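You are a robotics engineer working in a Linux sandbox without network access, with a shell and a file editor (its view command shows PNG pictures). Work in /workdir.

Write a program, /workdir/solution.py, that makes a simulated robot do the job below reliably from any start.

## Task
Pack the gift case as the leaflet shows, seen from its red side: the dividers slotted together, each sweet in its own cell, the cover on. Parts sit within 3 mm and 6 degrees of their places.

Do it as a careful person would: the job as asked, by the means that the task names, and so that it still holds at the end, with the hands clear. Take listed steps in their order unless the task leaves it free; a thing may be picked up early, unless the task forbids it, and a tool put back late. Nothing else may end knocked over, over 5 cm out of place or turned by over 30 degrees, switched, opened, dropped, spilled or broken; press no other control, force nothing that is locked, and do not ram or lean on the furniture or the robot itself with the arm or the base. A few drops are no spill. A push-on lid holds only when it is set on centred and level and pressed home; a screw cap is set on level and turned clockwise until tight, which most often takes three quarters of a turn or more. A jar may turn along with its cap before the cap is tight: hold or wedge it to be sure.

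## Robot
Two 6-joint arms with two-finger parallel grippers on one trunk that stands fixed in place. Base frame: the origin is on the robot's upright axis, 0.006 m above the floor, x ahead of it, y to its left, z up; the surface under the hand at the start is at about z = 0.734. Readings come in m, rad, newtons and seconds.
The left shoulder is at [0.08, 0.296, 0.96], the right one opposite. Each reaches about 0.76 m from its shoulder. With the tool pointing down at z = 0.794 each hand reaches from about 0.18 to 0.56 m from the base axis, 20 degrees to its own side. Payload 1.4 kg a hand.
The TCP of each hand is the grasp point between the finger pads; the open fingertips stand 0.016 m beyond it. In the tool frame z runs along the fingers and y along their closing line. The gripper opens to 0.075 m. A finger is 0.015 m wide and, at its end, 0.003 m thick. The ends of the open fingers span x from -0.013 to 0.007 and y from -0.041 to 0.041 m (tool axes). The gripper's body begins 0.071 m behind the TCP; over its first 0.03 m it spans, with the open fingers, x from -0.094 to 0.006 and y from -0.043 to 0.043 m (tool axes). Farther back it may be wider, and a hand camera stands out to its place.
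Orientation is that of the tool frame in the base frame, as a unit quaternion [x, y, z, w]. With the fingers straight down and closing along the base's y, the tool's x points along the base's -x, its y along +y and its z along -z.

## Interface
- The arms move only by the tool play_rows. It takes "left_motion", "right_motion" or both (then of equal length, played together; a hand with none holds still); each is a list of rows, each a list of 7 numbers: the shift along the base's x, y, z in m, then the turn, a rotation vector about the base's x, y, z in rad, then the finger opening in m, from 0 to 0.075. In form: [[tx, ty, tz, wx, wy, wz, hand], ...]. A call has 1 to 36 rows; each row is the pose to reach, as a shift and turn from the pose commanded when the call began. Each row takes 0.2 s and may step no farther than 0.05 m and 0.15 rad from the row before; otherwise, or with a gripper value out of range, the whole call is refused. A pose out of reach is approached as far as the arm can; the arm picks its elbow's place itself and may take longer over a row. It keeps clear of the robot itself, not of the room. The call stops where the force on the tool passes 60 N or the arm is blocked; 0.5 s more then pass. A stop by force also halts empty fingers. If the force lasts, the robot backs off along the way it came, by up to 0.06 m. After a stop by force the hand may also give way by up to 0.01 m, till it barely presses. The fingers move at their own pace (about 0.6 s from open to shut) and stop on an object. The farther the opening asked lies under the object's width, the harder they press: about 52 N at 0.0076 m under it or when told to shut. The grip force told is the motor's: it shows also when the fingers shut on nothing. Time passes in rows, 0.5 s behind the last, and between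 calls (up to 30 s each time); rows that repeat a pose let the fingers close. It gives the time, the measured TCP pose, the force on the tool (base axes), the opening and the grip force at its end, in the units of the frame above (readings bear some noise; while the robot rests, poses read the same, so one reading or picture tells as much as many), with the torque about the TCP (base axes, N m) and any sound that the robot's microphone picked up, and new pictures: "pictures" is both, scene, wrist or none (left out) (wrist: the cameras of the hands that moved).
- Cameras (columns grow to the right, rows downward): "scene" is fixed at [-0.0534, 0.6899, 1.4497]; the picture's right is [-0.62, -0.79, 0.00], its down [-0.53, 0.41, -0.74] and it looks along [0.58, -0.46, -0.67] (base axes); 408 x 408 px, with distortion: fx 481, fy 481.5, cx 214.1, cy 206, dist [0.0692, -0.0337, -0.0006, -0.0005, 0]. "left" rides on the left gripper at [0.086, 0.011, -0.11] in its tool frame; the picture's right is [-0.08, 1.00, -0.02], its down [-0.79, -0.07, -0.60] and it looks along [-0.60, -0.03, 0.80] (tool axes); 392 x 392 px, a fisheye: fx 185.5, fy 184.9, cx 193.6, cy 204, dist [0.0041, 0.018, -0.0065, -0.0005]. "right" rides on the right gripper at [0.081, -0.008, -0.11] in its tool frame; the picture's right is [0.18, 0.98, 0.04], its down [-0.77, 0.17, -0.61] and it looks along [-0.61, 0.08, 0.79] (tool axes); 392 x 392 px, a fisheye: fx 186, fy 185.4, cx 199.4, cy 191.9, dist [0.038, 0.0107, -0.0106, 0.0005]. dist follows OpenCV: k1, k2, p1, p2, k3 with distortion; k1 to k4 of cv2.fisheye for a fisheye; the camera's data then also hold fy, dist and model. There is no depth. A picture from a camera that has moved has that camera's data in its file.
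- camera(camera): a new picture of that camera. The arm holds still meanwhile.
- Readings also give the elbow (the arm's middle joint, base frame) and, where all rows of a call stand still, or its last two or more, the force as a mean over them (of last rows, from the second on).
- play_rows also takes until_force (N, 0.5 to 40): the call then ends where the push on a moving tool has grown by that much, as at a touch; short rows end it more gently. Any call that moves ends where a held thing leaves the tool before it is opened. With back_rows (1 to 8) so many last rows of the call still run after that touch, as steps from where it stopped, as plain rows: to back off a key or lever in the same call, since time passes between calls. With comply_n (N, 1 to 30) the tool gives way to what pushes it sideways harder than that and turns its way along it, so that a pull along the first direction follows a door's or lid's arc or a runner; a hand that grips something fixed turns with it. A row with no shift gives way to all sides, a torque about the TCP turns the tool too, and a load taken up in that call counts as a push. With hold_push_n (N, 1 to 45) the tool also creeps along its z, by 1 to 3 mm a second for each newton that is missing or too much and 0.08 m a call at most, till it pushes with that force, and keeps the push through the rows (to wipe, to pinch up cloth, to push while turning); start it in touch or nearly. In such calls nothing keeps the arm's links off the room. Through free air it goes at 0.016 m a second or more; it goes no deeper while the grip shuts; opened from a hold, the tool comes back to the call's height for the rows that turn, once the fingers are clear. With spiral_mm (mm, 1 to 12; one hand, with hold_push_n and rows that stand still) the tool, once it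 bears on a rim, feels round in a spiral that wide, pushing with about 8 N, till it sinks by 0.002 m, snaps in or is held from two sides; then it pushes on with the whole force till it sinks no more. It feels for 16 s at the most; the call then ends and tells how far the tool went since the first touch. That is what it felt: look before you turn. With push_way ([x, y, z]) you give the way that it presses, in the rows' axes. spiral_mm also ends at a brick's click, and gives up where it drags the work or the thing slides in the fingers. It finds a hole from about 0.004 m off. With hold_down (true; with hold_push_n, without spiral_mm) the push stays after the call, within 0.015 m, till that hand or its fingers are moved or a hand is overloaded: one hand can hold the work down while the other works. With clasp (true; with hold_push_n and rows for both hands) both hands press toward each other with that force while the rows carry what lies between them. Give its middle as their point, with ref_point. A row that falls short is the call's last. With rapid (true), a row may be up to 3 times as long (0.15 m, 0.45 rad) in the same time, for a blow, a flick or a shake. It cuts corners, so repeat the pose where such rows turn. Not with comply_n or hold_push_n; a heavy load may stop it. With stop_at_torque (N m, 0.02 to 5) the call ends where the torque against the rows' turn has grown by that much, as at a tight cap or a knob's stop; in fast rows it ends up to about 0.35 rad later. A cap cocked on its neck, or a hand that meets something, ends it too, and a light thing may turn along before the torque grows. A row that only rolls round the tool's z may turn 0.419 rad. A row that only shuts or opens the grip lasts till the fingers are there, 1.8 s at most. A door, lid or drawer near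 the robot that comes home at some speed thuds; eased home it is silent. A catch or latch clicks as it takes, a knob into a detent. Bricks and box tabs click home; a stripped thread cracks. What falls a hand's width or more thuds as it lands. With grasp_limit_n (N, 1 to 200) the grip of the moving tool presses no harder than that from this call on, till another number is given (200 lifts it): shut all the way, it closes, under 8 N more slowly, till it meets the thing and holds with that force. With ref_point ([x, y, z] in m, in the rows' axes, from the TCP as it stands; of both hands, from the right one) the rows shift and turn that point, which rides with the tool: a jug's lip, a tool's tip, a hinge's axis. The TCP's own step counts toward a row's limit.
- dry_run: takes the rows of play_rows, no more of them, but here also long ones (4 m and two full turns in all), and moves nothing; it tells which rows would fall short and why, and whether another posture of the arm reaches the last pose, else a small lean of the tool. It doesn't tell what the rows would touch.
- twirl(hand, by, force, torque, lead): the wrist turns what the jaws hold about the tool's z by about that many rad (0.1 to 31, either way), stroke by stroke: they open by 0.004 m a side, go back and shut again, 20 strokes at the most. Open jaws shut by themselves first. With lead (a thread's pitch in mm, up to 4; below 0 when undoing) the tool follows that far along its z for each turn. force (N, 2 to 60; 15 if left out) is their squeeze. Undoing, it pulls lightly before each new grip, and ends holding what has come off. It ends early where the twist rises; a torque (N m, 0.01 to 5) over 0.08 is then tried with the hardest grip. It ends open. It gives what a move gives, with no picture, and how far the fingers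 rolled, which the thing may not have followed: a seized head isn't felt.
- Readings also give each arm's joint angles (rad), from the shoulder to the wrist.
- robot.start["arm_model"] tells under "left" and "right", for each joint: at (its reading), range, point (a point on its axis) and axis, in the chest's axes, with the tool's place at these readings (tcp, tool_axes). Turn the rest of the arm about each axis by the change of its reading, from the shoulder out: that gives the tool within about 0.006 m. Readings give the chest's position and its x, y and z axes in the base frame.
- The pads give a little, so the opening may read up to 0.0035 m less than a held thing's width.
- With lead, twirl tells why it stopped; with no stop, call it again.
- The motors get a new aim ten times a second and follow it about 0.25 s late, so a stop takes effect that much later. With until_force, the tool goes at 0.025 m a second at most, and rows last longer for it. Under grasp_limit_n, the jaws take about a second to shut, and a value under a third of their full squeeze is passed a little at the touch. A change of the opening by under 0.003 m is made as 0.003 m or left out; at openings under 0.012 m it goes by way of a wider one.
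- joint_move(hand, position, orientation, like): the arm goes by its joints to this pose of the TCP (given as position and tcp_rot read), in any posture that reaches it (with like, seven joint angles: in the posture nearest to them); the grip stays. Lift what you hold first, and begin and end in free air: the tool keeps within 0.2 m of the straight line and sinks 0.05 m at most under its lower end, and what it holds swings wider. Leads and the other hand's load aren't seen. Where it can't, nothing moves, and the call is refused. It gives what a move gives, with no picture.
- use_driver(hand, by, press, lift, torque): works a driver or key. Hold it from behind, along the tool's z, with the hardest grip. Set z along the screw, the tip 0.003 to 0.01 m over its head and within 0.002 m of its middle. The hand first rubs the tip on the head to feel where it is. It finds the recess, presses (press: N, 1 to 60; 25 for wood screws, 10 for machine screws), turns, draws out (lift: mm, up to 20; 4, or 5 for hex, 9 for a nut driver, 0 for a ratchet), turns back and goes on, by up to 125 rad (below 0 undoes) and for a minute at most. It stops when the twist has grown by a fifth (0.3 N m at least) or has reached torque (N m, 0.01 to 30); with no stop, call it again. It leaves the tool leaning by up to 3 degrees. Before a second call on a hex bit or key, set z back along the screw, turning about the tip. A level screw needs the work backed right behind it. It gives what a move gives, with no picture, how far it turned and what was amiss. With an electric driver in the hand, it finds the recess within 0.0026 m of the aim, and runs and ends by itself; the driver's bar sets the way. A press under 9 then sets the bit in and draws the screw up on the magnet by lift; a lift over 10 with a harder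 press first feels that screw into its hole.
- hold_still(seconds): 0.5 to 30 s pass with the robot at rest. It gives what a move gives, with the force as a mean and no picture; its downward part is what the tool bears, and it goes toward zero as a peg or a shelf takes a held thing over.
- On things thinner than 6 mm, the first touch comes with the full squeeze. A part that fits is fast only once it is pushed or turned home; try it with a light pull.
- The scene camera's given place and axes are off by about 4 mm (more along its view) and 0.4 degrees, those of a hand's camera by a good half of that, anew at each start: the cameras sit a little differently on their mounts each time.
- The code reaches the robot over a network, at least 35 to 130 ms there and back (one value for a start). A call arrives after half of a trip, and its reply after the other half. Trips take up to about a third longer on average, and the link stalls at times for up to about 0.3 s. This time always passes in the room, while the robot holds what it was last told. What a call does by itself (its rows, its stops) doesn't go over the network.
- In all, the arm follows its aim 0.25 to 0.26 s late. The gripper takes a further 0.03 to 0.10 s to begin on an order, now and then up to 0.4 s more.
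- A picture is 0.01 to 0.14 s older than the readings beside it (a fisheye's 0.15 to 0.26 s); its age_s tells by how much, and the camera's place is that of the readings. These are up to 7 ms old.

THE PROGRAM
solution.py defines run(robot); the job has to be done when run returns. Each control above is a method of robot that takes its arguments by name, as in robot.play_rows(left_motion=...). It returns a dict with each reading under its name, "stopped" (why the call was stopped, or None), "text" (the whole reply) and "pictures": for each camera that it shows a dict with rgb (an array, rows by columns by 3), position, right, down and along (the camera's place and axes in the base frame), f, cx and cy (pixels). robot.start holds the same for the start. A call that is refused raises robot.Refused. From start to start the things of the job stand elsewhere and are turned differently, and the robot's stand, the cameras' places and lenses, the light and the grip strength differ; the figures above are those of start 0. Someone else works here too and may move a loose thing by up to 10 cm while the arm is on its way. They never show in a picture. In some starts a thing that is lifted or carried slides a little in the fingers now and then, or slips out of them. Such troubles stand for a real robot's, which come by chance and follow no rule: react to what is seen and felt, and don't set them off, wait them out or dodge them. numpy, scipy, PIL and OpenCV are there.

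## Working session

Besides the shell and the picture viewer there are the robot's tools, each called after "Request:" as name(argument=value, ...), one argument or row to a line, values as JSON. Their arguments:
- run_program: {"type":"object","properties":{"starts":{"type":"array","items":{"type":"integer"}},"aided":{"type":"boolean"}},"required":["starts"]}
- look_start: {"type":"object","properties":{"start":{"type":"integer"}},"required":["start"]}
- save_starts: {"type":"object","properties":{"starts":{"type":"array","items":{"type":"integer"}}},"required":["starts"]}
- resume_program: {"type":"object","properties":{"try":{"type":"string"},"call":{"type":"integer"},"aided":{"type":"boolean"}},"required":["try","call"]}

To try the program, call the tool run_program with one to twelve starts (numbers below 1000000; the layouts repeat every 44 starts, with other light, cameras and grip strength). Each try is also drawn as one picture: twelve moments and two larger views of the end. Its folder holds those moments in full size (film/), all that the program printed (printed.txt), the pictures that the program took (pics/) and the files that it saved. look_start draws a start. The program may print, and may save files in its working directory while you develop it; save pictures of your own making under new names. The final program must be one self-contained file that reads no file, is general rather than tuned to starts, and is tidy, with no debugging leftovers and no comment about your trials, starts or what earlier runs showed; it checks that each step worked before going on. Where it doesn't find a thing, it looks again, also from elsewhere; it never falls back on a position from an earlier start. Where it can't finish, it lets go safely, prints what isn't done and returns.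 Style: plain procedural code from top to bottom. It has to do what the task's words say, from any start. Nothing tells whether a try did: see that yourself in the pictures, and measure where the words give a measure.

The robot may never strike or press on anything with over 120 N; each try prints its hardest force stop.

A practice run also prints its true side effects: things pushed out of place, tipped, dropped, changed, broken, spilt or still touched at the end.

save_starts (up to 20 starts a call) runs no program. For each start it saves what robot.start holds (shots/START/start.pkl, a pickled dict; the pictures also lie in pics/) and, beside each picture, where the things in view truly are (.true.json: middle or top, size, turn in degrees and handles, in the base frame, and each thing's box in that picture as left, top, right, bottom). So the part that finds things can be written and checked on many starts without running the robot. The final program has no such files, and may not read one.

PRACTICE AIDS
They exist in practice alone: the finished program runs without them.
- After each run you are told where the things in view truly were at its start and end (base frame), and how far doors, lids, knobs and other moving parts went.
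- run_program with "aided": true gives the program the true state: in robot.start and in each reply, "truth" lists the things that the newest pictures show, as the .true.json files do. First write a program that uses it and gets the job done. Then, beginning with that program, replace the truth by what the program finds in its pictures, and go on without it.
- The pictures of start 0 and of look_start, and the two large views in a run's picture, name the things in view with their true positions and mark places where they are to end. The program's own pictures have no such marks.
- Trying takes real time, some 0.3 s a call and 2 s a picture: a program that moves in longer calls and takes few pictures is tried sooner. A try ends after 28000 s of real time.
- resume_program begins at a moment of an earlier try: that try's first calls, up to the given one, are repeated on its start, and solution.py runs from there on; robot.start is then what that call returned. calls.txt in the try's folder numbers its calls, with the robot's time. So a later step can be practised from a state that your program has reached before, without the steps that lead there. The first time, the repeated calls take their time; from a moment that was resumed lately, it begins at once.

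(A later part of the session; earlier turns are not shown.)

```bash
cd /workdir && cat src/70_dividers.py
```

```text
# ---------------------------------------------------------------- dividers

def plan_divider(job, source, seat, end=0):
    """The way to carry a divider with the least lean: its cost, the hand, the grip, and the side and lean at both places.

    The grip is near the given end (1 or -1), or near either: the middle folds, and can catch on a finger.
    """
    pitch, offset, side, lean = np.meshgrid(np.arange(-20, 36, 5) * DEG, np.array([-54, 54]) * mm(job),
                                            [0, np.pi], np.arange(-24, 25) * DEG, indexing="ij")
    hold = shift(offset, 0, DIVIDER_HEIGHT * mm(job) - 9 * MM) @ pointing(0, pitch) @ shift(z=-FINGERTIP)
    plans = []
    for hand in HANDS:
        costs = []
        for place, weight in ((source, 1.5), (seat, 1.0)):
            tools = place @ spin("z", side) @ spin("x", lean) @ hold
            room = np.min([joints_at(job, hand, shift(z=z) @ tools)[1] for z in (-0.005, 0.04)], 0)
            cost = weight * np.abs(lean) / DEG + 150 * np.maximum(0.02 - room, 0) + 1000 * (room < 0.005)
            cost += 5 * np.linalg.norm(tools[..., :3, 3] - job[hand]["links"]["root"], axis=-1) * (place is seat)
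            cost += 1000 * (offset * np.cos(side) * end < 0)
            costs.append(cost.reshape(*cost.shape[:2], -1))
        total = costs[0].min(2) + costs[1].min(2) + np.abs(pitch[..., 0, 0] - 5 * DEG) / (20 * DEG)
        best = np.unravel_index(total.argmin(), total.shape)
        ways = [(side[best].flat[cost[best].argmin()], lean[best].flat[cost[best].argmin()]) for cost in costs]
        plans.append((total[best], hand, hold[best][0, 0], ways))
    DEBUG(job, "plan", *(lambda p: (p[1], p[0], SIX(p[2]), np.degrees(p[3]).ravel()))(min(plans, key=lambda plan: plan[0])))
    return min(plans, key=lambda plan: plan[0])


def divider_leeway(along, across, up, roll, tilt, yaw):
    return np.diag(1 / np.r_[np.array([along, across, up]) * MM, np.array([roll, tilt, yaw]) * DEG] ** 2)


def in_jaws(held):
    """The nearest pose of a divider that lies flat between the fingers."""
    across = np.array([0, np.sign(held[1, 1]), 0])
    along = unit(held[:3, 0] * [1, 0, 1])
    return pose(np.c_[along, across, np.cross(along, across)], held[:3, 3] * [1, 0, 1])


def holds_sweets(job):
    return any(in_case(job, sweet["point"]) for sweet in job["sweets"])


def reach_for(job, hand, thing, source, lean, hold, opening):
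    """Brings the open fingers down round the divider that stands at source in the rack or case, if that is still there."""
    def grasp(height):
        return shift(z=height) @ on(job, thing, source) @ spin("x", lean) @ hold

    scene = rack_model(job) if thing == "rack" else case_model(job)
    travel(job, hand, grasp(0.06), opening=opening)
    for height, step in ((0.02, 0.012), (0, 0.005)):
        if not locate(job, look(job, hand), thing, scene):
            return False
        glide(job, hand, [grasp(height)], step)
    steer(job, hand, grasp(0), (1.5 * MM, 1 * MM, 0.8 * DEG))
    return True


def take_divider(job, hand, thing, source, lean, hold):
    """Grips the divider that stands at source in the rack or case and lifts it; gives its pose in tool axes, or None."""
    opening = 0.013 if holds_sweets(job) else 0.02
    if not reach_for(job, hand, thing, source, lean, hold, opening):
        return None
    if not seize(job, hand, 200, 1 * MM, 4.5 * MM):
        slacken(job, hand)
        let_go(job, hand, opening)
        return None
    locate(job, look(job, hand), thing, rack_model(job) if thing == "rack" else case_model(job))
    held = in_jaws(inverse(tool_pose(job, hand)) @ on(job, thing, source))
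    for height, step in ((0.012, 0.002), (0.06, 0.012)):
        glide(job, hand, [shift(z=height) @ on(job, thing, source) @ spin("x", lean) @ hold], step)
    return held


def watch_divider(job, hand, material, model, held):
    """Looks at the divider in the hand and at the case under it; gives its pose in tool axes, or None if it is gone."""
    if not job[hand]["holding"]:
        return None
    view = look(job, hand)
    fit = fit_held(job, view, model, in_jaws(held), divider_leeway(2, 0.4, 0.6, 0.4, 0.4, 0.4))
    held = fit["pose"] if fit["share"] > 0.3 else held
    job[hand]["load"] = [carry(held, corners * mm(job)) for corners, _ in divider_solids(material)]
    locate(job, past_load(job, view), "case", case_model(job))
    return held


def fitting(job, hand, material, held, seat, lean):
    """What the steps of an insertion have in common. Its x axis points to the end of the divider that goes in first."""
    pivot = shift(z=DIVIDER_HEIGHT / 2 * mm(job) * (material == GOLD))
    fits = [{"hand": hand, "half": DIVIDER_LENGTH[material] / 2 * mm(job), "lean": pivot @ spin("x", way * lean) @ inverse(pivot),
             "seat": on(job, "case", seat) @ spin("z", angle), "held": held @ spin("z", angle), "trim": 0.0, "play": 1.8}
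            for way, angle in ((1, 0), (-1, np.pi))]
    rooms = [joints_at(job, hand, tool_for(fit, np.array([0, 0, 0, 15, 27]) * MM))[1] for fit in fits]
    gripped_behind = [inverse(fit["held"])[0, 3] < 0 for fit in fits]
    return fits[np.argmax(np.minimum(rooms, 0.008) + 0.001 * np.array(gripped_behind))]


def tool_for(fit, offsets):
    """The tool pose for five offsets of a divider from its seat: along it, sideways at both ends, upward at both ends."""
    along, y1, y2, z1, z2 = np.moveaxis(offsets, -1, 0)
    tilts = spin("z", (y1 - y2) / 2 / fit["half"]) @ spin("y", (z2 - z1) / 2 / fit["half"]) @ fit["lean"]
    return fit["seat"] @ shift(along, (y1 + y2) / 2, (z1 + z2) / 2) @ tilts @ inverse(fit["held"])


def offsets_of(job, fit, joints=None):
    T = inverse(fit["seat"]) @ tool_pose(job, fit["hand"], joints) @ fit["held"]
    ends = T[..., :3, 3:] + T[..., :3, :1] * [fit["half"], -fit["half"]]
    return np.concatenate([T[..., :1, 3], ends[..., 1, :], ends[..., 2, :]], -1)


def work_in(job, fit, offsets, forces=(0, 0, 0, 0, 0), sway=(0, 0, 0, 0, 0)):
    """Aims at five offsets (mm), adds forces (N) along them and sways to and fro (mm); gives the offsets reached.

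    Where friction leaves the part out of line, a sideways force is built up until it is in line again.
    """
    hand = fit["hand"]
    slopes = (offsets_of(job, fit, job[hand]["joints"] + 1e-5 * np.eye(6)) - offsets_of(job, fit)) / 1e-5
    swing = np.outer(np.interp(np.arange(25 if np.any(sway) else 1), [0, 6, 18, 24], [0, 1, -1, 0]), sway)
    for run_up in (7, 3, 3, 3, 3, 3):
        pushes = forces + swing / 3 + fit["trim"] * np.array([0, 1, 1, 0, 0])
        path = joints_at(job, hand, tool_for(fit, (offsets + swing) * MM))[0] + pushes @ slopes.T / JOINT_STIFFNESS
        play(job, hand, np.r_[np.linspace(aimed_joints(job, hand), path[0], run_up)[1:-1], path])
        now, swing = offsets_of(job, fit) / MM, swing[:1]
        DEBUG(job, "now" if abs(now[1:3].mean()) < 1.8 else "  off", np.array(offsets), np.array(sway), fit["trim"], now)
        if abs(now[1:3].mean()) < fit["play"]:
            break
        fit["trim"] = np.clip(fit["trim"] - 0.06 * now[1:3].mean(), -2.5, 2.5)
    return now


def enter_grooves(job, fit, deeper=0):
    """Slides the leading end along the wall into its groove, then the other end over the rim into its own."""
    rim = (CASE_TOP - CASE_FLOOR) * mm(job) / MM
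    low = rim - np.clip(0.7 / (abs(fit["lean"][2, 1]) + 0.01), 3, 9) - deeper
    work_in(job, fit, [-5, 0, 0, rim + 3, rim + 15])
    steer(job, fit["hand"], tool_for(fit, np.array([-5, 0, 0, low, rim + 6]) * MM), (1.5 * MM, 1 * MM, 0.6 * DEG), 4)
    DEBUG(job, "now", offsets_of(job, fit) / MM)
    for wide in (1.8, 2.4, 3):
        along, _, _, height, _ = work_in(job, fit, [0, 0, 0, low, rim + 5], [1.4, 0, 0, 0, 0], [0, wide, wide / 3, 0, 0])
        rode_over = along > (4 if height > rim - 2 else 7.5)
        if rode_over:
            return deeper < 5 and enter_grooves(job, fit, deeper + 2.5)
        if work_in(job, fit, [0.5, 0, 0, low, rim - 3], [0.8, 0, 0, 0, -1], [0, 0, wide, 0, 0])[3:].max() < rim - 2.5:
            return True
    return False


def enter_notches(job, fit):
    """Slides the tilted divider lengthwise until it straddles the two below it, then sideways into their notches.

    It stops as soon as it sinks, and pushes less toward the middle of the case, where those two would bow.
    """
    top, outward = DIVIDER_HEIGHT * mm(job) / MM, -np.sign((inverse(fit["seat"]) @ thing_pose(job, "case"))[1, 3])
    work_in(job, fit, [-3, 0, 0, top + 4, top + 14])
    steer(job, fit["hand"], tool_for(fit, np.array([-3, 0, 0, top - 3, top + 7]) * MM), (1.5 * MM, 1.5 * MM, 0.6 * DEG), 3)
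    DEBUG(job, "now", offsets_of(job, fit) / MM)
    for push in (1, 1.6, 2.2, 2.8):
        if work_in(job, fit, [0, 0, 0, top - 8, top], [push, 0, 0, -1.2, -0.6])[3:].mean() < top - 4.5:
            break
    else:
        return False
    fit.update(trim=0.0, play=np.inf)
    for aside in outward * np.array([0, 1.5, -1, 3, -2, 4.5, -3]):
        now = work_in(job, fit, [0, aside, aside, top / 2 - 5, top / 2 - 1], [0.8, aside / 3, aside / 3, -1, -1])
        if now[3:].mean() < top / 2 - 4.5:
            return True
    return False


def push_home(job, fit):
    """Pushes a divider down as far as its lean allows, and tells whether it then stands in line with its seat."""
    goal = max((CASE_TOP - CASE_FLOOR) * mm(job) / MM - 1 / (abs(fit["lean"][2, 1]) + 0.01), 0)
    now = offsets_of(job, fit) / MM
    for wide in (0, 0, 1, 1, 2, 3):
        level = max(now[3:].mean() - 7, goal)
        now = work_in(job, fit, [0, 0, 0, level, level], [0, 0, 0, -1, -1], [wide / 2, wide, wide, 0, 0])
        if now[3:].max() < goal + 2 and abs(now[1:3]).max() < 3.5:
            return True
    return False


def draw_back(job, fit):
    """Sways a green divider with a light pull, since the push may have bowed it and left its trailing end short of the groove."""
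    level = offsets_of(job, fit)[3:].mean() / MM
    work_in(job, dict(fit, play=np.inf), [0, 0, 0, level, level], [-0.8, 0, 0, -0.5, -0.5], [0, 2, 2, 0, 0])


def out_of_line(job, view, seat, along):
    """How far (mm) a green divider stands beside its seat, so far along it; 0 if it doesn't show there."""
    offsets = np.arange(-42, 42.1, 0.5)
    slab = box(along + np.array([-3, 0, 3]), (-1.5, 0, 1.5), np.linspace(0, DIVIDER_HEIGHT, 8))
    points = carry(on(job, "case", seat), (slab + offsets[:, None, None] * [0, 1, 0]) * mm(job))
    green = likeness(sample(view["looks"], pixels(job, view, points)), "green").mean(1)
    return np.average(offsets, weights=np.maximum(green - 0.85 * green.max(), 0)) if green.max() > 0.4 else 0


def tuck_end(job, seat, end, aside):
    """Closes the fingers loosely round an end of a bowed divider and sways it along the wall, till it springs into its groove."""
    cost, hand, hold, (_, (side, lean)) = plan_divider(job, on(job, "case", seat), on(job, "case", seat), end)
    make_way(job, hand)
    if cost < 1000 and reach_for(job, hand, "case", seat @ shift(y=np.clip(aside, -20, 20)) @ spin("z", side), lean, hold, 0.045):
        grip(job, hand, (4.5 + 10 * abs(lean)) * MM, 8, grasp_limit_n=200)
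        fit = fitting(job, hand, GREEN, inverse(hold), seat @ spin("z", side), lean)
        work_in(job, fit, [0, 0, 0, 0, 0])
        work_in(job, dict(fit, play=np.inf), [0, 0, 0, 0, 0], sway=[0, 2.3, 2.3, 0, 0])
        let_go(job, hand, 0.02)


def straighten(job, hand, count):
    """Sees to it that so many green dividers stand straight, with both ends in their grooves, and tells whether they do."""
    tucked = []
    for distance in (0.19, 0.17, 0.21, 0.18, 0.2):
        middle = thing_pose(job, "case")[:3, 3]
        view = look_at(job, best_eye(job, hand, middle), middle, distance)
        locate(job, view, "case", case_model(job))
        off = np.abs([[out_of_line(job, view, seat, along) for along in (0, 75, -75)] for _, seat in DIVIDER_SEATS[:count]])
        DEBUG(job, "ends", off.ravel(), REL(["green"]))
        if off.max() < 2.7 or len(tucked) == 4:
            return off.max() < 2.7
        worst = off.max(1).argmax()
        tucked.append(min((worst, 1), (worst, -1), key=lambda end: (tucked.count(end), -off[end])))
        seat, end = DIVIDER_SEATS[worst][1], tucked[-1][1]
        tuck_end(job, seat, end, out_of_line(job, view, seat, 54 * end))


def divider_in(job, view, slot):
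    """The material of the divider in a slot of the rack, or None: its top shows, or it hides the slot's dark line."""
    def looks(y, z, x=range(-75, 76, 5)):
        points = carry(place, box(x, y, [z]) * mm(job))
        return np.median(sample(view["looks"], pixels(job, view, points)).reshape(len(x), len(y), 3), 0)

    place = on(job, "rack", slot_pose(slot))
    red, blue, bright = (looks(range(-3, 4), DIVIDER_HEIGHT) - looks([0], RACK_SEAT, (-96, -93, 93, 96))).T
    slanting = abs(unit(carry(inverse(place), eye_pose(job, view)[:3, 3])[1:])[0]) > 0.45
    hidden = slanting and looks((-5, 5), RACK_SEAT)[:, 2].min() - looks((-1, 0, 1), RACK_SEAT)[:, 2].min() < 0.35
    return GREEN if red.min() < -0.33 else GOLD if hidden or np.minimum(-blue, bright - blue).max() > 0.15 else None


def spot_rack(job, hand, swing):
    """Finds the rack afresh and reads which divider stands in each slot. Tells whether it was about where it should be."""
    expected, slots = thing_pose(job, "rack")[:3, 3], range(len(RACK_SLOTS))
    view = look_at(job, hand, expected, 0.22, swing, 24)
    job["racked"] = dict.fromkeys(slots, OTHER)
    if not find(job, [view], "rack", rack_model(job), centre=expected, reach=0.13):
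        find(job, look_round(job), "rack", rack_model(job))
        return False
    job["racked"] = {slot: divider_in(job, view, slot) for slot in slots if divider_in(job, view, slot)}
    DEBUG(job, "slots", job["racked"])
    return np.linalg.norm(thing_pose(job, "rack")[:3, 3] - expected) < 0.04


def inspect_divider(job, hand, material, seat, distance):
    """Looks along a seat, then across it; gives the pose in the case (mm) of the divider at or near it, or None."""
    round_it = [(corners, OTHER if own == OTHER else ANYTHING) for corners, own in placed(case_and_contents(job), inverse(seat))]
    model = make_model(divider_solids(material) + round_it, 2, ANYTHING)
    way = carry(inverse(on(job, "case", seat)), job[hand]["links"]["root"])
    standing, stiffness = seat, divider_leeway(1, 4, 6, 4, 3, 2)
    for angle, slant in ((0, 20), (np.pi / 2, 44)):
        swing = np.clip(wrap(angle - np.arctan2(way[1], way[0]), np.pi), -1, 1)
        view = look_at(job, hand, on(job, "case", seat)[:3, 3], distance, swing, slant)
        locate(job, view, "case", case_model(job))
        fit = fit_held(job, view, model, inverse(tool_pose(job, hand)) @ on(job, "case", standing), stiffness)
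        standing, stiffness = within(job, "case", tool_pose(job, hand) @ fit["pose"]), stiffness + fit["information"] / 8
        DEBUG(job, "inspect", fit["share"], to_six(inverse(seat) @ standing) * [1, 1, 1, 57, 57, 57], REL(["divider"]))
    return standing if fit["share"] > 0.45 else None


def is_home(job, seat, standing):
    """Whether a divider is down in its seat. Between sweets it shows less clearly."""
    ends = box((-80, 80), [0], [DIVIDER_HEIGHT / 2])
    return abs(carry(inverse(seat) @ standing, ends) - ends).max() < (8 if holds_sweets(job) else 3)


def insert_divider(job, hand, material, held, seat, lean):
    """Carries a divider to the case and works it in. One that had to be held leaning drops home when it is let go."""
    model = make_model(divider_solids(material), 2, ANYTHING)
    travel(job, hand, on(job, "case", seat) @ shift(z=0.06) @ spin("x", lean) @ inverse(held))
    for _ in range(7):
        glide(job, hand, [on(job, "case", seat) @ shift(z=0.036) @ spin("x", lean) @ inverse(held)], 0.003)
        held = watch_divider(job, hand, material, model, held)
        if held is None:
            break
        DEBUG(job, "try")
        fit = fitting(job, hand, material, held, seat, lean)
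        entered = enter_grooves(job, fit) if material == GREEN else enter_notches(job, fit)
        DEBUG(job, "result", entered, REL(["divider"]))
        if entered and push_home(job, fit):
            if material == GREEN:
                draw_back(job, fit)
            break
    slacken(job, hand)
    let_go(job, hand, 0.013)


def pack_divider(job, number):
    """Slots a divider in. Once it has left the rack, it is looked for in the case first, and set right if need be."""
    material, seat = DIVIDER_SEATS[number]
    taken, straight = number in job["packed"], True
    job["packed"].discard(number)
    needed = sum(DIVIDER_SEATS[k][0] == material for k in range(len(DIVIDER_SEATS)) if k not in job["packed"])
    hand = plan_divider(job, on(job, "rack", slot_pose(1)), on(job, "case", seat))[1]
    for attempt in range(8):
        thing, source = "case", inspect_divider(job, hand, material, seat, 0.17 + 0.02 * (attempt % 3)) if taken else None
        if source is None:
            spotted = spot_rack(job, hand, (0, 0.6, -0.6)[attempt % 3])
            slots = [slot for slot in job["racked"] if spotted and job["racked"][slot] == material]
            if len(slots) < (needed if taken else 1):
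                continue
            job["visited"].append(min(slots, key=job["visited"].count))
            thing, source = "rack", slot_pose(job["visited"][-1])
        elif is_home(job, seat, source) and (straight or material == GOLD):
            if not straight:
                print("An end of a green divider stays beside its groove.")
            job["packed"].add(number)
            return
        cost, hand, hold, ((side, lean), (seat_side, seat_lean)) = plan_divider(job, on(job, thing, source), on(job, "case", seat))
        make_way(job, hand)
        held = take_divider(job, hand, thing, source @ spin("z", side), lean, hold) if cost < 1000 else None
        if held is not None:
            taken = True
            insert_divider(job, hand, material, held, seat @ spin("z", seat_side), seat_lean)
            straight = holds_sweets(job) or straighten(job, hand, min(number + 1, 2))
    raise Trouble("a divider could not be found, reached or slotted in")
```

```bash
cd /workdir && cat src/85_cover.py src/90_run.py
```

```text
# ---------------------------------------------------------------- the cover

def cover_hold(job, pitch):
    return shift(z=(COVER_TOP - 5) * mm(job)) @ pointing(0, pitch) @ shift(z=8 * MM - FINGERTIP)


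def plan_cover(job, source, hands=HANDS, goal=shift(z=COVER_SEAT)):
    """The best way to carry the cover by its knob: its cost, the hand, the grip, and the goal in the case's axes, turned to suit."""
    pitch, yaw, quarter = np.meshgrid(np.arange(10, 57, 2) * DEG, np.arange(0, 360, 5) * DEG, np.arange(4) * np.pi / 2, indexing="ij")
    hold, seat = spin("z", yaw) @ cover_hold(job, pitch), goal @ spin("z", quarter)
    plans = []
    for hand in hands:
        cost = ((pitch / DEG - 22) / 15) ** 2
        for tools in (source @ hold, on(job, "case", seat) @ hold):
            joints, room = joints_at(job, hand, tools)
            room = np.minimum(room, joints_at(job, hand, shift(z=0.05) @ tools)[1])
            twist = abs(joints[..., 4] - np.pi / 2) + 0.3 * abs(joints[..., 5])
            cost = cost + twist + 200 * np.maximum(0.03 - room, 0) + 1000 * (room < 0.004)
        best = np.unravel_index(cost.argmin(), cost.shape)
        plans.append((cost[best], hand, hold[best], seat[best]))
    return min(plans, key=lambda plan: plan[0])


def sight_cover(job, view, model):
    """Fits the cover's seal, which shows best unless it is seen edge on, and then the whole cover."""
    sealed = locate(job, view, "item", make_model(cover_solids()[-1:], 1.5, ANYTHING), 0.8)
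    return locate(job, view, "item", model, 0.25 if sealed else 0.45)


def spot_cover(job, hand, model, distance):
    """Looks at the cover from two sides and makes it the item. Tells whether it was found about where it should be."""
    def view_from(swing, slant):
        view = look_at(job, hand, job["cover"] + [0, 0, floor + 0.03], distance, swing, slant)
        if inside:
            locate(job, view, "case", case_model(job), 0.12)
        return view

    inside = in_case(job, job["cover"])
    floor = COVER_SEAT * mm(job) * inside
    view = view_from(0.7, 16)
    score, x, y, _ = search(job, [view], "cover", job["cover"], 0.14, floor=floor)[0]
    DEBUG(job, "cover", score, x, y)
    if score < 0.4 and not inside:
        job["cover"][:2] = search(job, look_round(job), "cover")[0, 1:3]
        return False
    if score >= 0.4:
        moved, job["cover"][:2] = np.linalg.norm(job["cover"][:2] - [x, y]), (x, y)
        if moved > 0.03:
            return False
    _, x, y, yaw = search(job, [view], "band", job["cover"], 0.012, floor=floor)[0]
    place = [*job["cover"][:2], floor, place_of(job, "case")[3]] if inside else [x, y, floor, yaw]
    suppose(job, "item", place, [5 * MM, 5 * MM, 4 * MM * inside, 2 * DEG])
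    return sight_cover(job, view, model) and sight_cover(job, view_from(-0.7, 44 if inside else 16), model)


def rehearse(job, hand, tool):
    """Looks at the case from where the hand will hold the cover over it, since an arm's errors change with its posture."""
    travel(job, hand, shift(z=0.047) @ tool, opening=0.045)
    locate(job, look(job, hand), "case", case_model(job))


def take_cover(job, hand, model, hold):
    """Grips the cover by its knob and lifts it; gives its pose in tool axes, or None."""
    def grasp(height):
        return shift(z=height) @ thing_pose(job, "item") @ hold

    travel(job, hand, grasp(0.06), opening=0.045)
    if not sight_cover(job, look(job, hand), model):
        return None
    for height in (0.025, 0.002):
        glide(job, hand, [grasp(height)], 0.005)
        sight_cover(job, look(job, hand), model)
    steer(job, hand, grasp(0), (1.2 * MM, 1.2 * MM, 0.8 * DEG))
    if not seize(job, hand, 30, 20 * mm(job), 30 * mm(job)):
        let_go(job, hand, 0.045)
        return None
    held = inverse(tool_pose(job, hand)) @ thing_pose(job, "item")
    glide(job, hand, [grasp(0.035)], 0.004)
    ease(job, hand, grasp(0.068 - place_of(job, "item")[2]))
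    return held


def watch_cover(job, hand, model, held):
    """Looks at the cover in the hand and at the case through it; gives its pose in tool axes, or None if it is gone."""
    if not job[hand]["holding"]:
        return None
    view = look(job, hand)
    fit = fit_held(job, view, model, held, leeway(1.2 * MM, 1 * DEG, [0, 0, COVER_TOP * MM]))
    locate(job, view, "case", case_model(job), 0.15)
    return fit["pose"] if fit["share"] > 0.3 else held


def seat_cover(job, hand, held, seat):
    """Lowers the cover onto the rim, rocks it and urges it toward the middle until it slips over, and presses it home."""
    fit = {"hand": hand, "half": CASE_OUTER * mm(job), "lean": np.eye(4), "seat": on(job, "case", seat), "held": held, "trim": 0.0, "play": np.inf}
    rim, push = (CASE_TOP - COVER_SEAT) * mm(job) / MM, np.array([0, 0, 0, -1.0, -1.0])
    steer(job, hand, tool_for(fit, np.array([0, 0, 0, rim + 5, rim + 5]) * MM), (0.8 * MM, 3 * MM, 0.5 * DEG))
    ease(job, hand, tool_for(fit, np.array([0, 0, 0, 2, 2]) * MM))
    DEBUG(job, "now", offsets_of(job, fit) / MM)
    for sway in ((0, 0, 0), (0, 0, 0), (3, 0, 0), (0, 3, 3), (0, 3, -3), (4, 4, 4), (4, -4, -4), (0, 5, -5)):
        now = work_in(job, fit, [0, 0, 0, 0, 0], push, [*sway, 0, 0])
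        if now[3:].mean() < 2.5:
            return work_in(job, fit, [0, 0, 0, 0, 0], [0, 0, 0, -5, -5])[3:].mean() < 1.5
        push[:3] -= now[:3] * [0.12, 0.06, 0.06]
    return False


def lay_cover(job, hand, model, held, seat):
    """Carries the cover to the case and seats it, unless it slips out on the way."""
    def over(height):
        return shift(z=height + sag) @ on(job, "case", seat) @ inverse(held)

    sag = (aimed_pose(job, hand) - tool_pose(job, hand))[2, 3]
    for attempt in range(4):
        if not job[hand]["holding"]:
            return
        if attempt == 0:
            travel(job, hand, over(0.047))
        else:
            glide(job, hand, [over(0.015)])
        held = watch_cover(job, hand, model, held)
        DEBUG(job, "try")
        if held is None or attempt and seat_cover(job, hand, held, seat):
            return


def release_cover(job, hand, held):
    """Lets go, and gives the pose in the case's axes at which the cover left the hand."""
    last = tool_pose(job, hand) @ held
    job["cover"][:2] = last[:2, 3]
    slacken(job, hand)
    let_go(job, hand, 0.045)
    return within(job, "case", last)


def spot_fallen_cover(job, hand, model, last, swing):
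    """Makes a cover that has slipped out of the fingers the item. It may lean on the case or the rack."""
    view = look_at(job, hand, job["cover"] + [0, 0, 0.05], 0.2, swing)
    score, x, y, _ = search(job, [view], "seal", job["cover"], 0.1, floor=0.018)[0]
    heading = place_of(job, "case")[3] + np.arctan2(last[1, 0], last[0, 0])
    suppose(job, "item", [x, y, 0.018, heading], [0.012, 0.012, 0.012, 5 * DEG], 8 * DEG)
    DEBUG(job, "seal", score, x, y, heading / DEG)
    return score > 0.4 and sight_cover(job, view, model)


def lay_back(job, hand, model, last, home):
    """Takes up a fallen cover and lays it back where it was."""
    for swing in (0, 0.7, -0.7) * 2:
        if not spot_fallen_cover(job, hand, model, last, swing):
            continue
        DEBUG(job, "fallen", job["state"][50:] * [1000, 1000, 1000, 57.3, 57.3, 57.3], COVER())
        cost, _, hold, place = plan_cover(job, thing_pose(job, "item"), [hand], home)
        held = take_cover(job, hand, model, hold) if cost < 1000 else None
        DEBUG(job, "taken", cost, job["state"][50:] * [1000, 1000, 1000, 57.3, 57.3, 57.3])
        if held is None:
            continue
        tool = on(job, "case", place) @ inverse(held)
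        laid = job[hand]["holding"] and travel(job, hand, shift(z=0.07) @ tool) and ease(job, hand, tool)
        last = release_cover(job, hand, held)
        if laid:
            return
    raise Trouble("the cover slipped out and could not be taken up again")


def put_cover(job):
    """Seats the cover. If it falls on the way, it is laid back, and the packing that it may have struck is checked again."""
    model, home = make_model(cover_solids(), 4, ANYTHING), within(job, "case", shift(*job["cover"]))
    for tries_left in range(12, -1, -1):
        hand = plan_cover(job, shift(*job["cover"]))[1]
        if not spot_cover(job, hand, model, 0.195 + 0.02 * (tries_left % 3)):
            continue
        off = place_of(job, "item") - place_of(job, "case") - [0, 0, COVER_SEAT * mm(job), 0]
        DEBUG(job, "result", off * [1000, 1000, 1000, 57.3], REL(["cover"]))
        if abs(off[:3]).max() < 2.5 * MM and abs(wrap(off[3], np.pi / 2)) < 2 * DEG:
            return
        cost, _, hold, seat = plan_cover(job, thing_pose(job, "item"), [hand])
        DEBUG(job, "plan", hand, cost, SIX(hold))
        if cost >= 1000 or not tries_left:
            continue
        if not in_case(job, job["cover"]):
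            home = within(job, "case", thing_pose(job, "item"))
            rehearse(job, hand, on(job, "case", seat) @ hold)
        held = take_cover(job, hand, model, hold)
        if held is None:
            continue
        lay_cover(job, hand, model, held, seat)
        slipped = not job[hand]["holding"]
        last = release_cover(job, hand, held)
        if slipped and min(np.linalg.norm((last - place)[:2, 3]) for place in (home, seat)) > 8:
            lay_back(job, hand, model, last, home)
            check_packing(job)
    raise Trouble("the cover could not be found, reached or seated")


# ---------------------------------------------------------------- the job

def set_down(job, hand):
    """Lowers whatever a hand still holds until it touches, and lets go."""
    if job[hand]["holding"]:
        drop = tool_pose(job, hand)[2, 3] - job["state"][SLOT["table"]] - 0.025
        glide(job, hand, [shift(z=-drop) @ tool_pose(job, hand)], 0.004, until_force=5)
        let_go(job, hand, job[hand]["width"] + 0.012)


def run(robot):
    job = begin(robot)
    steps = [("finding the parts", survey, ())]
    steps += [(f"{'green' if seat[0] == GREEN else 'gold'} divider", pack_divider, (number,)) for number, seat in enumerate(DIVIDER_SEATS)]
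    steps += [(f"{name} row of sweets", pack_row, (row,)) for row, name in ((2, "back"), (1, "middle"), (0, "front"))]
    steps += [("last check of the packing", check_packing, ()), ("cover", put_cover, ())]
    for done, (_, step, arguments) in enumerate(steps):
        DEBUG(job, "STEP", _)
        try:
            step(job, *arguments)
        except (Trouble, robot.Refused) as trouble:
            print(f"Stopped: {trouble}. Not done: {', '.join(name for name, _, _ in steps[done:])}.")
            break
    for hand in HANDS:
        set_down(job, hand)
        park(job, hand)
    DEBUG(job, "END", REL([""]))
```

Request:
run_program(
  starts=[283,277,280,183,85,181],
  aided=true,
)

```text
start 283: the program ran to its end; ended at 1412 s after 595 calls; force stops 0; side effects: none; picture: runs/064_start283/film.png
truly, at the start (base frame, m): green divider middle [0.343, -0.287, 0.766], turned -119.0 degrees; gold divider middle [0.398, -0.318, 0.766], turned -119.0 degrees; green divider middle [0.371, -0.302, 0.766], turned -119.0 degrees; gold divider middle [0.426, -0.333, 0.766], turned -119.0 degrees; beehive sweet middle [0.542, 0.154, 0.769], turned -74.0 degrees; punch cake middle [0.57, 0.261, 0.767], turned 129.0 degrees; jam biscuit middle [0.419, 0.327, 0.765], turned 53.0 degrees; rum ball middle [0.554, 0.307, 0.768], turned 139.0 degrees; marzipan dome middle [0.475, 0.25, 0.768], turned 39.0 degrees; punch cake middle [0.412, 0.259, 0.767], turned 23.0 degrees; jam biscuit middle [0.443, 0.162, 0.765], turned 113.0 degrees; rum ball middle [0.491, 0.338, 0.768], turned -111.0 degrees; beehive sweet middle [0.492, 0.151, 0.769], turned 38.0 degrees; clear cover middle [0.637, -0.335, 0.774], turned -118.0 degrees; divider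 rack middle [0.384, -0.31, 0.755], turned -119.0 degrees; gift case middle [0.516, -0.046, 0.763], turned -86.0 degrees
truly, at the end (base frame, m): green divider middle [0.545, -0.042, 0.765], turned 94.0 degrees; gold divider middle [0.396, -0.32, 0.766], turned -118.0 degrees; green divider middle [0.486, -0.047, 0.765], turned -86.0 degrees; gold divider middle [0.426, -0.333, 0.766], turned -119.0 degrees; beehive sweet middle [0.542, 0.154, 0.769], turned -74.0 degrees; punch cake middle [0.57, 0.261, 0.767], turned 129.0 degrees; jam biscuit middle [0.419, 0.327, 0.765], turned 53.0 degrees; rum ball middle [0.554, 0.307, 0.768], turned 139.0 degrees; marzipan dome middle [0.475, 0.25, 0.768], turned 39.0 degrees; punch cake middle [0.412, 0.259, 0.767], turned 23.0 degrees; jam biscuit middle [0.443, 0.162, 0.765], turned 113.0 degrees; rum ball middle [0.491, 0.338, 0.768], turned -111.0 degrees; beehive sweet middle [0.492, 0.151, 0.769], turned 38.0 degrees; clear cover middle [0.517, -0.044, 0.794], turned -86.0 degrees; divider rack middle [0.384, -0.31, 0.755], turned -119.0 degrees; sweets tray middle [0.494, 0.244, 0.753], turned -91.0 degrees

start 277: the program ran to its end; ended at 1131 s after 539 calls; force stops 0; side effects: none; picture: runs/064_start277/film.png
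truly, at the start (base frame, m): green divider middle [0.348, -0.204, 0.753], turned -81.0 degrees; gold divider middle [0.411, -0.195, 0.753], turned -81.0 degrees; green divider middle [0.38, -0.2, 0.753], turned -81.0 degrees; gold divider middle [0.442, -0.19, 0.753], turned -81.0 degrees; beehive sweet middle [0.359, 0.371, 0.756], turned -24.0 degrees; punch cake middle [0.506, 0.266, 0.754], turned -22.0 degrees; jam biscuit middle [0.352, 0.425, 0.752], turned 172.0 degrees; rum ball middle [0.504, 0.371, 0.755], turned -128.0 degrees; marzipan dome middle [0.485, 0.429, 0.755], turned -153.0 degrees; punch cake middle [0.433, 0.264, 0.754], turned 72.0 degrees; jam biscuit middle [0.365, 0.281, 0.752], turned 166.0 degrees; rum ball middle [0.439, 0.407, 0.755], turned 94.0 degrees; beehive sweet middle [0.427, 0.336, 0.756], turned -115.0 degrees; clear cover middle [0.61, -0.142, 0.761], turned -79.0 degrees; divider rack middle [0.395, -0.197, 0.742], turned -81.0 degrees; sweets tray middle [0.43, 0.355, 0.74], turned -93.0 degrees
truly, at the end (base frame, m): green divider middle [0.534, 0.074, 0.752], turned -87.0 degrees; gold divider middle [0.411, -0.195, 0.753], turned -81.0 degrees; green divider middle [0.475, 0.071, 0.752], turned -87.0 degrees; gold divider middle [0.442, -0.19, 0.753], turned -81.0 degrees; beehive sweet middle [0.359, 0.371, 0.756], turned -24.0 degrees; jam biscuit middle [0.352, 0.425, 0.752], turned 172.0 degrees; rum ball middle [0.504, 0.371, 0.755], turned -128.0 degrees; marzipan dome middle [0.485, 0.429, 0.755], turned -153.0 degrees; rum ball middle [0.439, 0.407, 0.755], turned 94.0 degrees; clear cover middle [0.503, 0.073, 0.781], turned -87.0 degrees; sweets tray middle [0.43, 0.355, 0.74], turned -93.0 degrees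; divider rack middle [0.395, -0.197, 0.742], turned -81.0 degrees

start 280: the program ran to its end; ended at 1228 s after 552 calls; force stops 0; side effects: none; picture: runs/064_start280/film.png
truly, at the start (base frame, m): green divider middle [0.301, -0.204, 0.75], turned -96.0 degrees; gold divider middle [0.361, -0.21, 0.75], turned -96.0 degrees; green divider middle [0.331, -0.207, 0.75], turned -96.0 degrees; gold divider middle [0.39, -0.212, 0.75], turned -96.0 degrees; beehive sweet middle [0.42, 0.403, 0.753], turned 17.0 degrees; punch cake middle [0.435, 0.283, 0.751], turned 60.0 degrees; jam biscuit middle [0.366, 0.408, 0.749], turned 9.0 degrees; rum ball middle [0.359, 0.264, 0.752], turned 25.0 degrees; marzipan dome middle [0.507, 0.241, 0.752], turned 111.0 degrees; punch cake middle [0.363, 0.346, 0.751], turned 147.0 degrees; jam biscuit middle [0.425, 0.342, 0.749], turned 96.0 degrees; rum ball middle [0.483, 0.376, 0.752], turned -142.0 degrees; beehive sweet middle [0.489, 0.32, 0.753], turned 28.0 degrees; clear cover middle [0.628, -0.275, 0.758], turned -79.0 degrees; divider rack middle [0.346, -0.208, 0.74], turned -96.0 degrees; gift case middle [0.515, 0.031, 0.748], turned -93.0 degrees
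truly, at the end (base frame, m): green divider middle [0.544, 0.029, 0.749], turned -93.0 degrees; gold divider middle [0.36, -0.209, 0.75], turned -96.0 degrees; green divider middle [0.487, 0.031, 0.749], turned -93.0 degrees; gold divider middle [0.39, -0.212, 0.75], turned -96.0 degrees; beehive sweet middle [0.42, 0.403, 0.753], turned 17.0 degrees; punch cake middle [0.435, 0.283, 0.751], turned 60.0 degrees; jam biscuit middle [0.366, 0.408, 0.749], turned 9.0 degrees; rum ball middle [0.359, 0.264, 0.752], turned 25.0 degrees; punch cake middle [0.363, 0.346, 0.751], turned 147.0 degrees; jam biscuit middle [0.425, 0.342, 0.749], turned 96.0 degrees; rum ball middle [0.483, 0.376, 0.752], turned -142.0 degrees; beehive sweet middle [0.489, 0.32, 0.753], turned 28.0 degrees; clear cover middle [0.515, 0.031, 0.776], turned -3.0 degrees; sweets tray middle [0.431, 0.326, 0.738], turned -88.0 degrees; divider rack middle [0.345, -0.208, 0.74], turned -96.0 degrees

start 183: the program ran to its end; ended at 1185 s after 559 calls; force stops 0; side effects: none; picture: runs/064_start183/film.png
truly, at the start (base frame, m): green divider middle [0.435, -0.165, 0.751], turned -74.0 degrees; gold divider middle [0.496, -0.147, 0.751], turned -74.0 degrees; green divider middle [0.465, -0.156, 0.751], turned -74.0 degrees; gold divider middle [0.527, -0.138, 0.751], turned -74.0 degrees; beehive sweet middle [0.589, 0.484, 0.754], turned 118.0 degrees; punch cake middle [0.565, 0.293, 0.753], turned 136.0 degrees; jam biscuit middle [0.485, 0.36, 0.75], turned -79.0 degrees; rum ball middle [0.609, 0.339, 0.754], turned -34.0 degrees; marzipan dome middle [0.52, 0.496, 0.753], turned -108.0 degrees; punch cake middle [0.47, 0.451, 0.753], turned 14.0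 degrees; jam biscuit middle [0.44, 0.407, 0.75], turned 146.0 degrees; rum ball middle [0.637, 0.391, 0.754], turned -64.0 degrees; beehive sweet middle [0.543, 0.386, 0.754], turned 44.0 degrees; clear cover middle [0.75, -0.217, 0.759], turned -78.0 degrees; divider rack middle [0.481, -0.152, 0.741], turned -74.0 degrees; sweets tray middle [0.543, 0.402, 0.738], turned -129.0 degrees
truly, at the end (base frame, m): green divider middle [0.614, 0.101, 0.75], turned -87.0 degrees; gold divider middle [0.494, -0.148, 0.751], turned -73.0 degrees; green divider middle [0.554, 0.097, 0.75], turned -87.0 degrees; gold divider middle [0.523, -0.139, 0.751], turned -73.0 degrees; beehive sweet middle [0.589, 0.484, 0.754], turned 118.0 degrees; punch cake middle [0.565, 0.293, 0.753], turned 136.0 degrees; jam biscuit middle [0.485, 0.36, 0.75], turned -79.0 degrees; rum ball middle [0.609, 0.339, 0.754], turned -34.0 degrees; marzipan dome middle [0.52, 0.496, 0.753], turned -108.0 degrees; punch cake middle [0.47, 0.451, 0.753], turned 14.0 degrees; jam biscuit middle [0.44, 0.407, 0.75], turned 146.0 degrees; rum ball middle [0.637, 0.391, 0.754], turned -64.0 degrees; beehive sweet middle [0.543, 0.386, 0.754], turned 44.0 degrees; clear cover middle [0.585, 0.099, 0.78], turned -87.0 degrees; sweets tray middle [0.543, 0.402, 0.738], turned -129.0 degrees; divider rack middle [0.479, -0.153, 0.741], turned -73.0 degrees

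start 85: the program ran to its end; ended at 1304 s after 598 calls; force stops 0; side effects: none; picture: runs/064_start85/film.png
truly, at the start (base frame, m): green divider middle [0.447, -0.228, 0.749], turned -93.0 degrees; gold divider middle [0.504, -0.231, 0.749], turned -93.0 degrees; green divider middle [0.476, -0.229, 0.749], turned -93.0 degrees; gold divider middle [0.533, -0.233, 0.749], turned -93.0 degrees; beehive sweet middle [0.433, 0.346, 0.752], turned 59.0 degrees; punch cake middle [0.448, 0.229, 0.75], turned 116.0 degrees; jam biscuit middle [0.391, 0.377, 0.748], turned 164.0 degrees; rum ball middle [0.468, 0.271, 0.751], turned -155.0 degrees; marzipan dome middle [0.384, 0.242, 0.751], turned 122.0 degrees; punch cake middle [0.364, 0.324, 0.75], turned 155.0 degrees; jam biscuit middle [0.327, 0.235, 0.748], turned 107.0 degrees; rum ball middle [0.484, 0.315, 0.751], turned 36.0 degrees; beehive sweet middle [0.413, 0.298, 0.752], turned -91.0 degrees; clear cover middle [0.672, -0.284, 0.756], turned -82.0 degrees; sweets tray middle [0.419, 0.292, 0.737], turned -108.0 degrees; gift case middle [0.509, 0.02, 0.747], turned -87.0 degrees
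truly, at the end (base frame, m): green divider middle [0.535, 0.021, 0.748], turned 93.0 degrees; gold divider middle [0.499, -0.232, 0.749], turned -94.0 degrees; green divider middle [0.482, 0.017, 0.748], turned -87.0 degrees; gold divider middle [0.527, -0.234, 0.749], turned -94.0 degrees; beehive sweet middle [0.433, 0.346, 0.752], turned 59.0 degrees; punch cake middle [0.448, 0.229, 0.75], turned 116.0 degrees; jam biscuit middle [0.391, 0.377, 0.748], turned 164.0 degrees; rum ball middle [0.468, 0.271, 0.751], turned -155.0 degrees; marzipan dome middle [0.384, 0.242, 0.751], turned 122.0 degrees; punch cake middle [0.364, 0.324, 0.75], turned 155.0 degrees; jam biscuit middle [0.327, 0.235, 0.748], turned 107.0 degrees; rum ball middle [0.484, 0.315, 0.751], turned 36.0 degrees; beehive sweet middle [0.413, 0.298, 0.752], turned -91.0 degrees; clear cover middle [0.508, 0.018, 0.774], turned 93.0 degrees; sweets tray middle [0.419, 0.292, 0.737], turned -108.0 degrees; divider rack middle [0.486, -0.232, 0.739], turned -94.0 degrees

start 181: the program ran to its end; ended at 1230 s after 569 calls; force stops 0; side effects: none; picture: runs/064_start181/film.png
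truly, at the start (base frame, m): green divider middle [0.351, -0.169, 0.754], turned -113.0 degrees; gold divider middle [0.41, -0.194, 0.754], turned -113.0 degrees; green divider middle [0.381, -0.182, 0.754], turned -113.0 degrees; gold divider middle [0.44, -0.207, 0.754], turned -113.0 degrees; beehive sweet middle [0.411, 0.386, 0.757], turned 44.0 degrees; punch cake middle [0.486, 0.425, 0.755], turned 127.0 degrees; jam biscuit middle [0.605, 0.299, 0.753], turned -156.0 degrees; rum ball middle [0.6, 0.366, 0.756], turned 120.0 degrees; marzipan dome middle [0.538, 0.275, 0.756], turned -136.0 degrees; punch cake middle [0.44, 0.338, 0.755], turned 105.0 degrees; jam biscuit middle [0.488, 0.265, 0.753], turned 69.0 degrees; rum ball middle [0.576, 0.422, 0.756], turned -93.0 degrees; beehive sweet middle [0.543, 0.35, 0.757], turned 80.0 degrees; clear cover middle [0.634, -0.242, 0.762], turned -88.0 degrees; sweets tray middle [0.524, 0.349, 0.741], turned -69.0 degrees; divider rack middle [0.396, -0.188, 0.744], turned -113.0 degrees
truly, at the end (base frame, m): green divider middle [0.564, 0.073, 0.753], turned -86.0 degrees; gold divider middle [0.404, -0.193, 0.754], turned -111.0 degrees; green divider middle [0.504, 0.069, 0.753], turned -86.0 degrees; gold divider middle [0.433, -0.207, 0.754], turned -111.0 degrees; beehive sweet middle [0.411, 0.386, 0.757], turned 44.0 degrees; punch cake middle [0.486, 0.425, 0.755], turned 127.0 degrees; jam biscuit middle [0.605, 0.299, 0.753], turned -156.0 degrees; rum ball middle [0.6, 0.366, 0.756], turned 120.0 degrees; marzipan dome middle [0.538, 0.275, 0.756], turned -136.0 degrees; punch cake middle [0.44, 0.338, 0.755], turned 105.0 degrees; jam biscuit middle [0.488, 0.265, 0.753], turned 69.0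 degrees; rum ball middle [0.576, 0.422, 0.756], turned -93.0 degrees; beehive sweet middle [0.543, 0.35, 0.757], turned 80.0 degrees; clear cover middle [0.534, 0.072, 0.783], turned -86.0 degrees; sweets tray middle [0.524, 0.349, 0.741], turned -69.0 degrees; divider rack middle [0.391, -0.188, 0.744], turned -111.0 degrees
```

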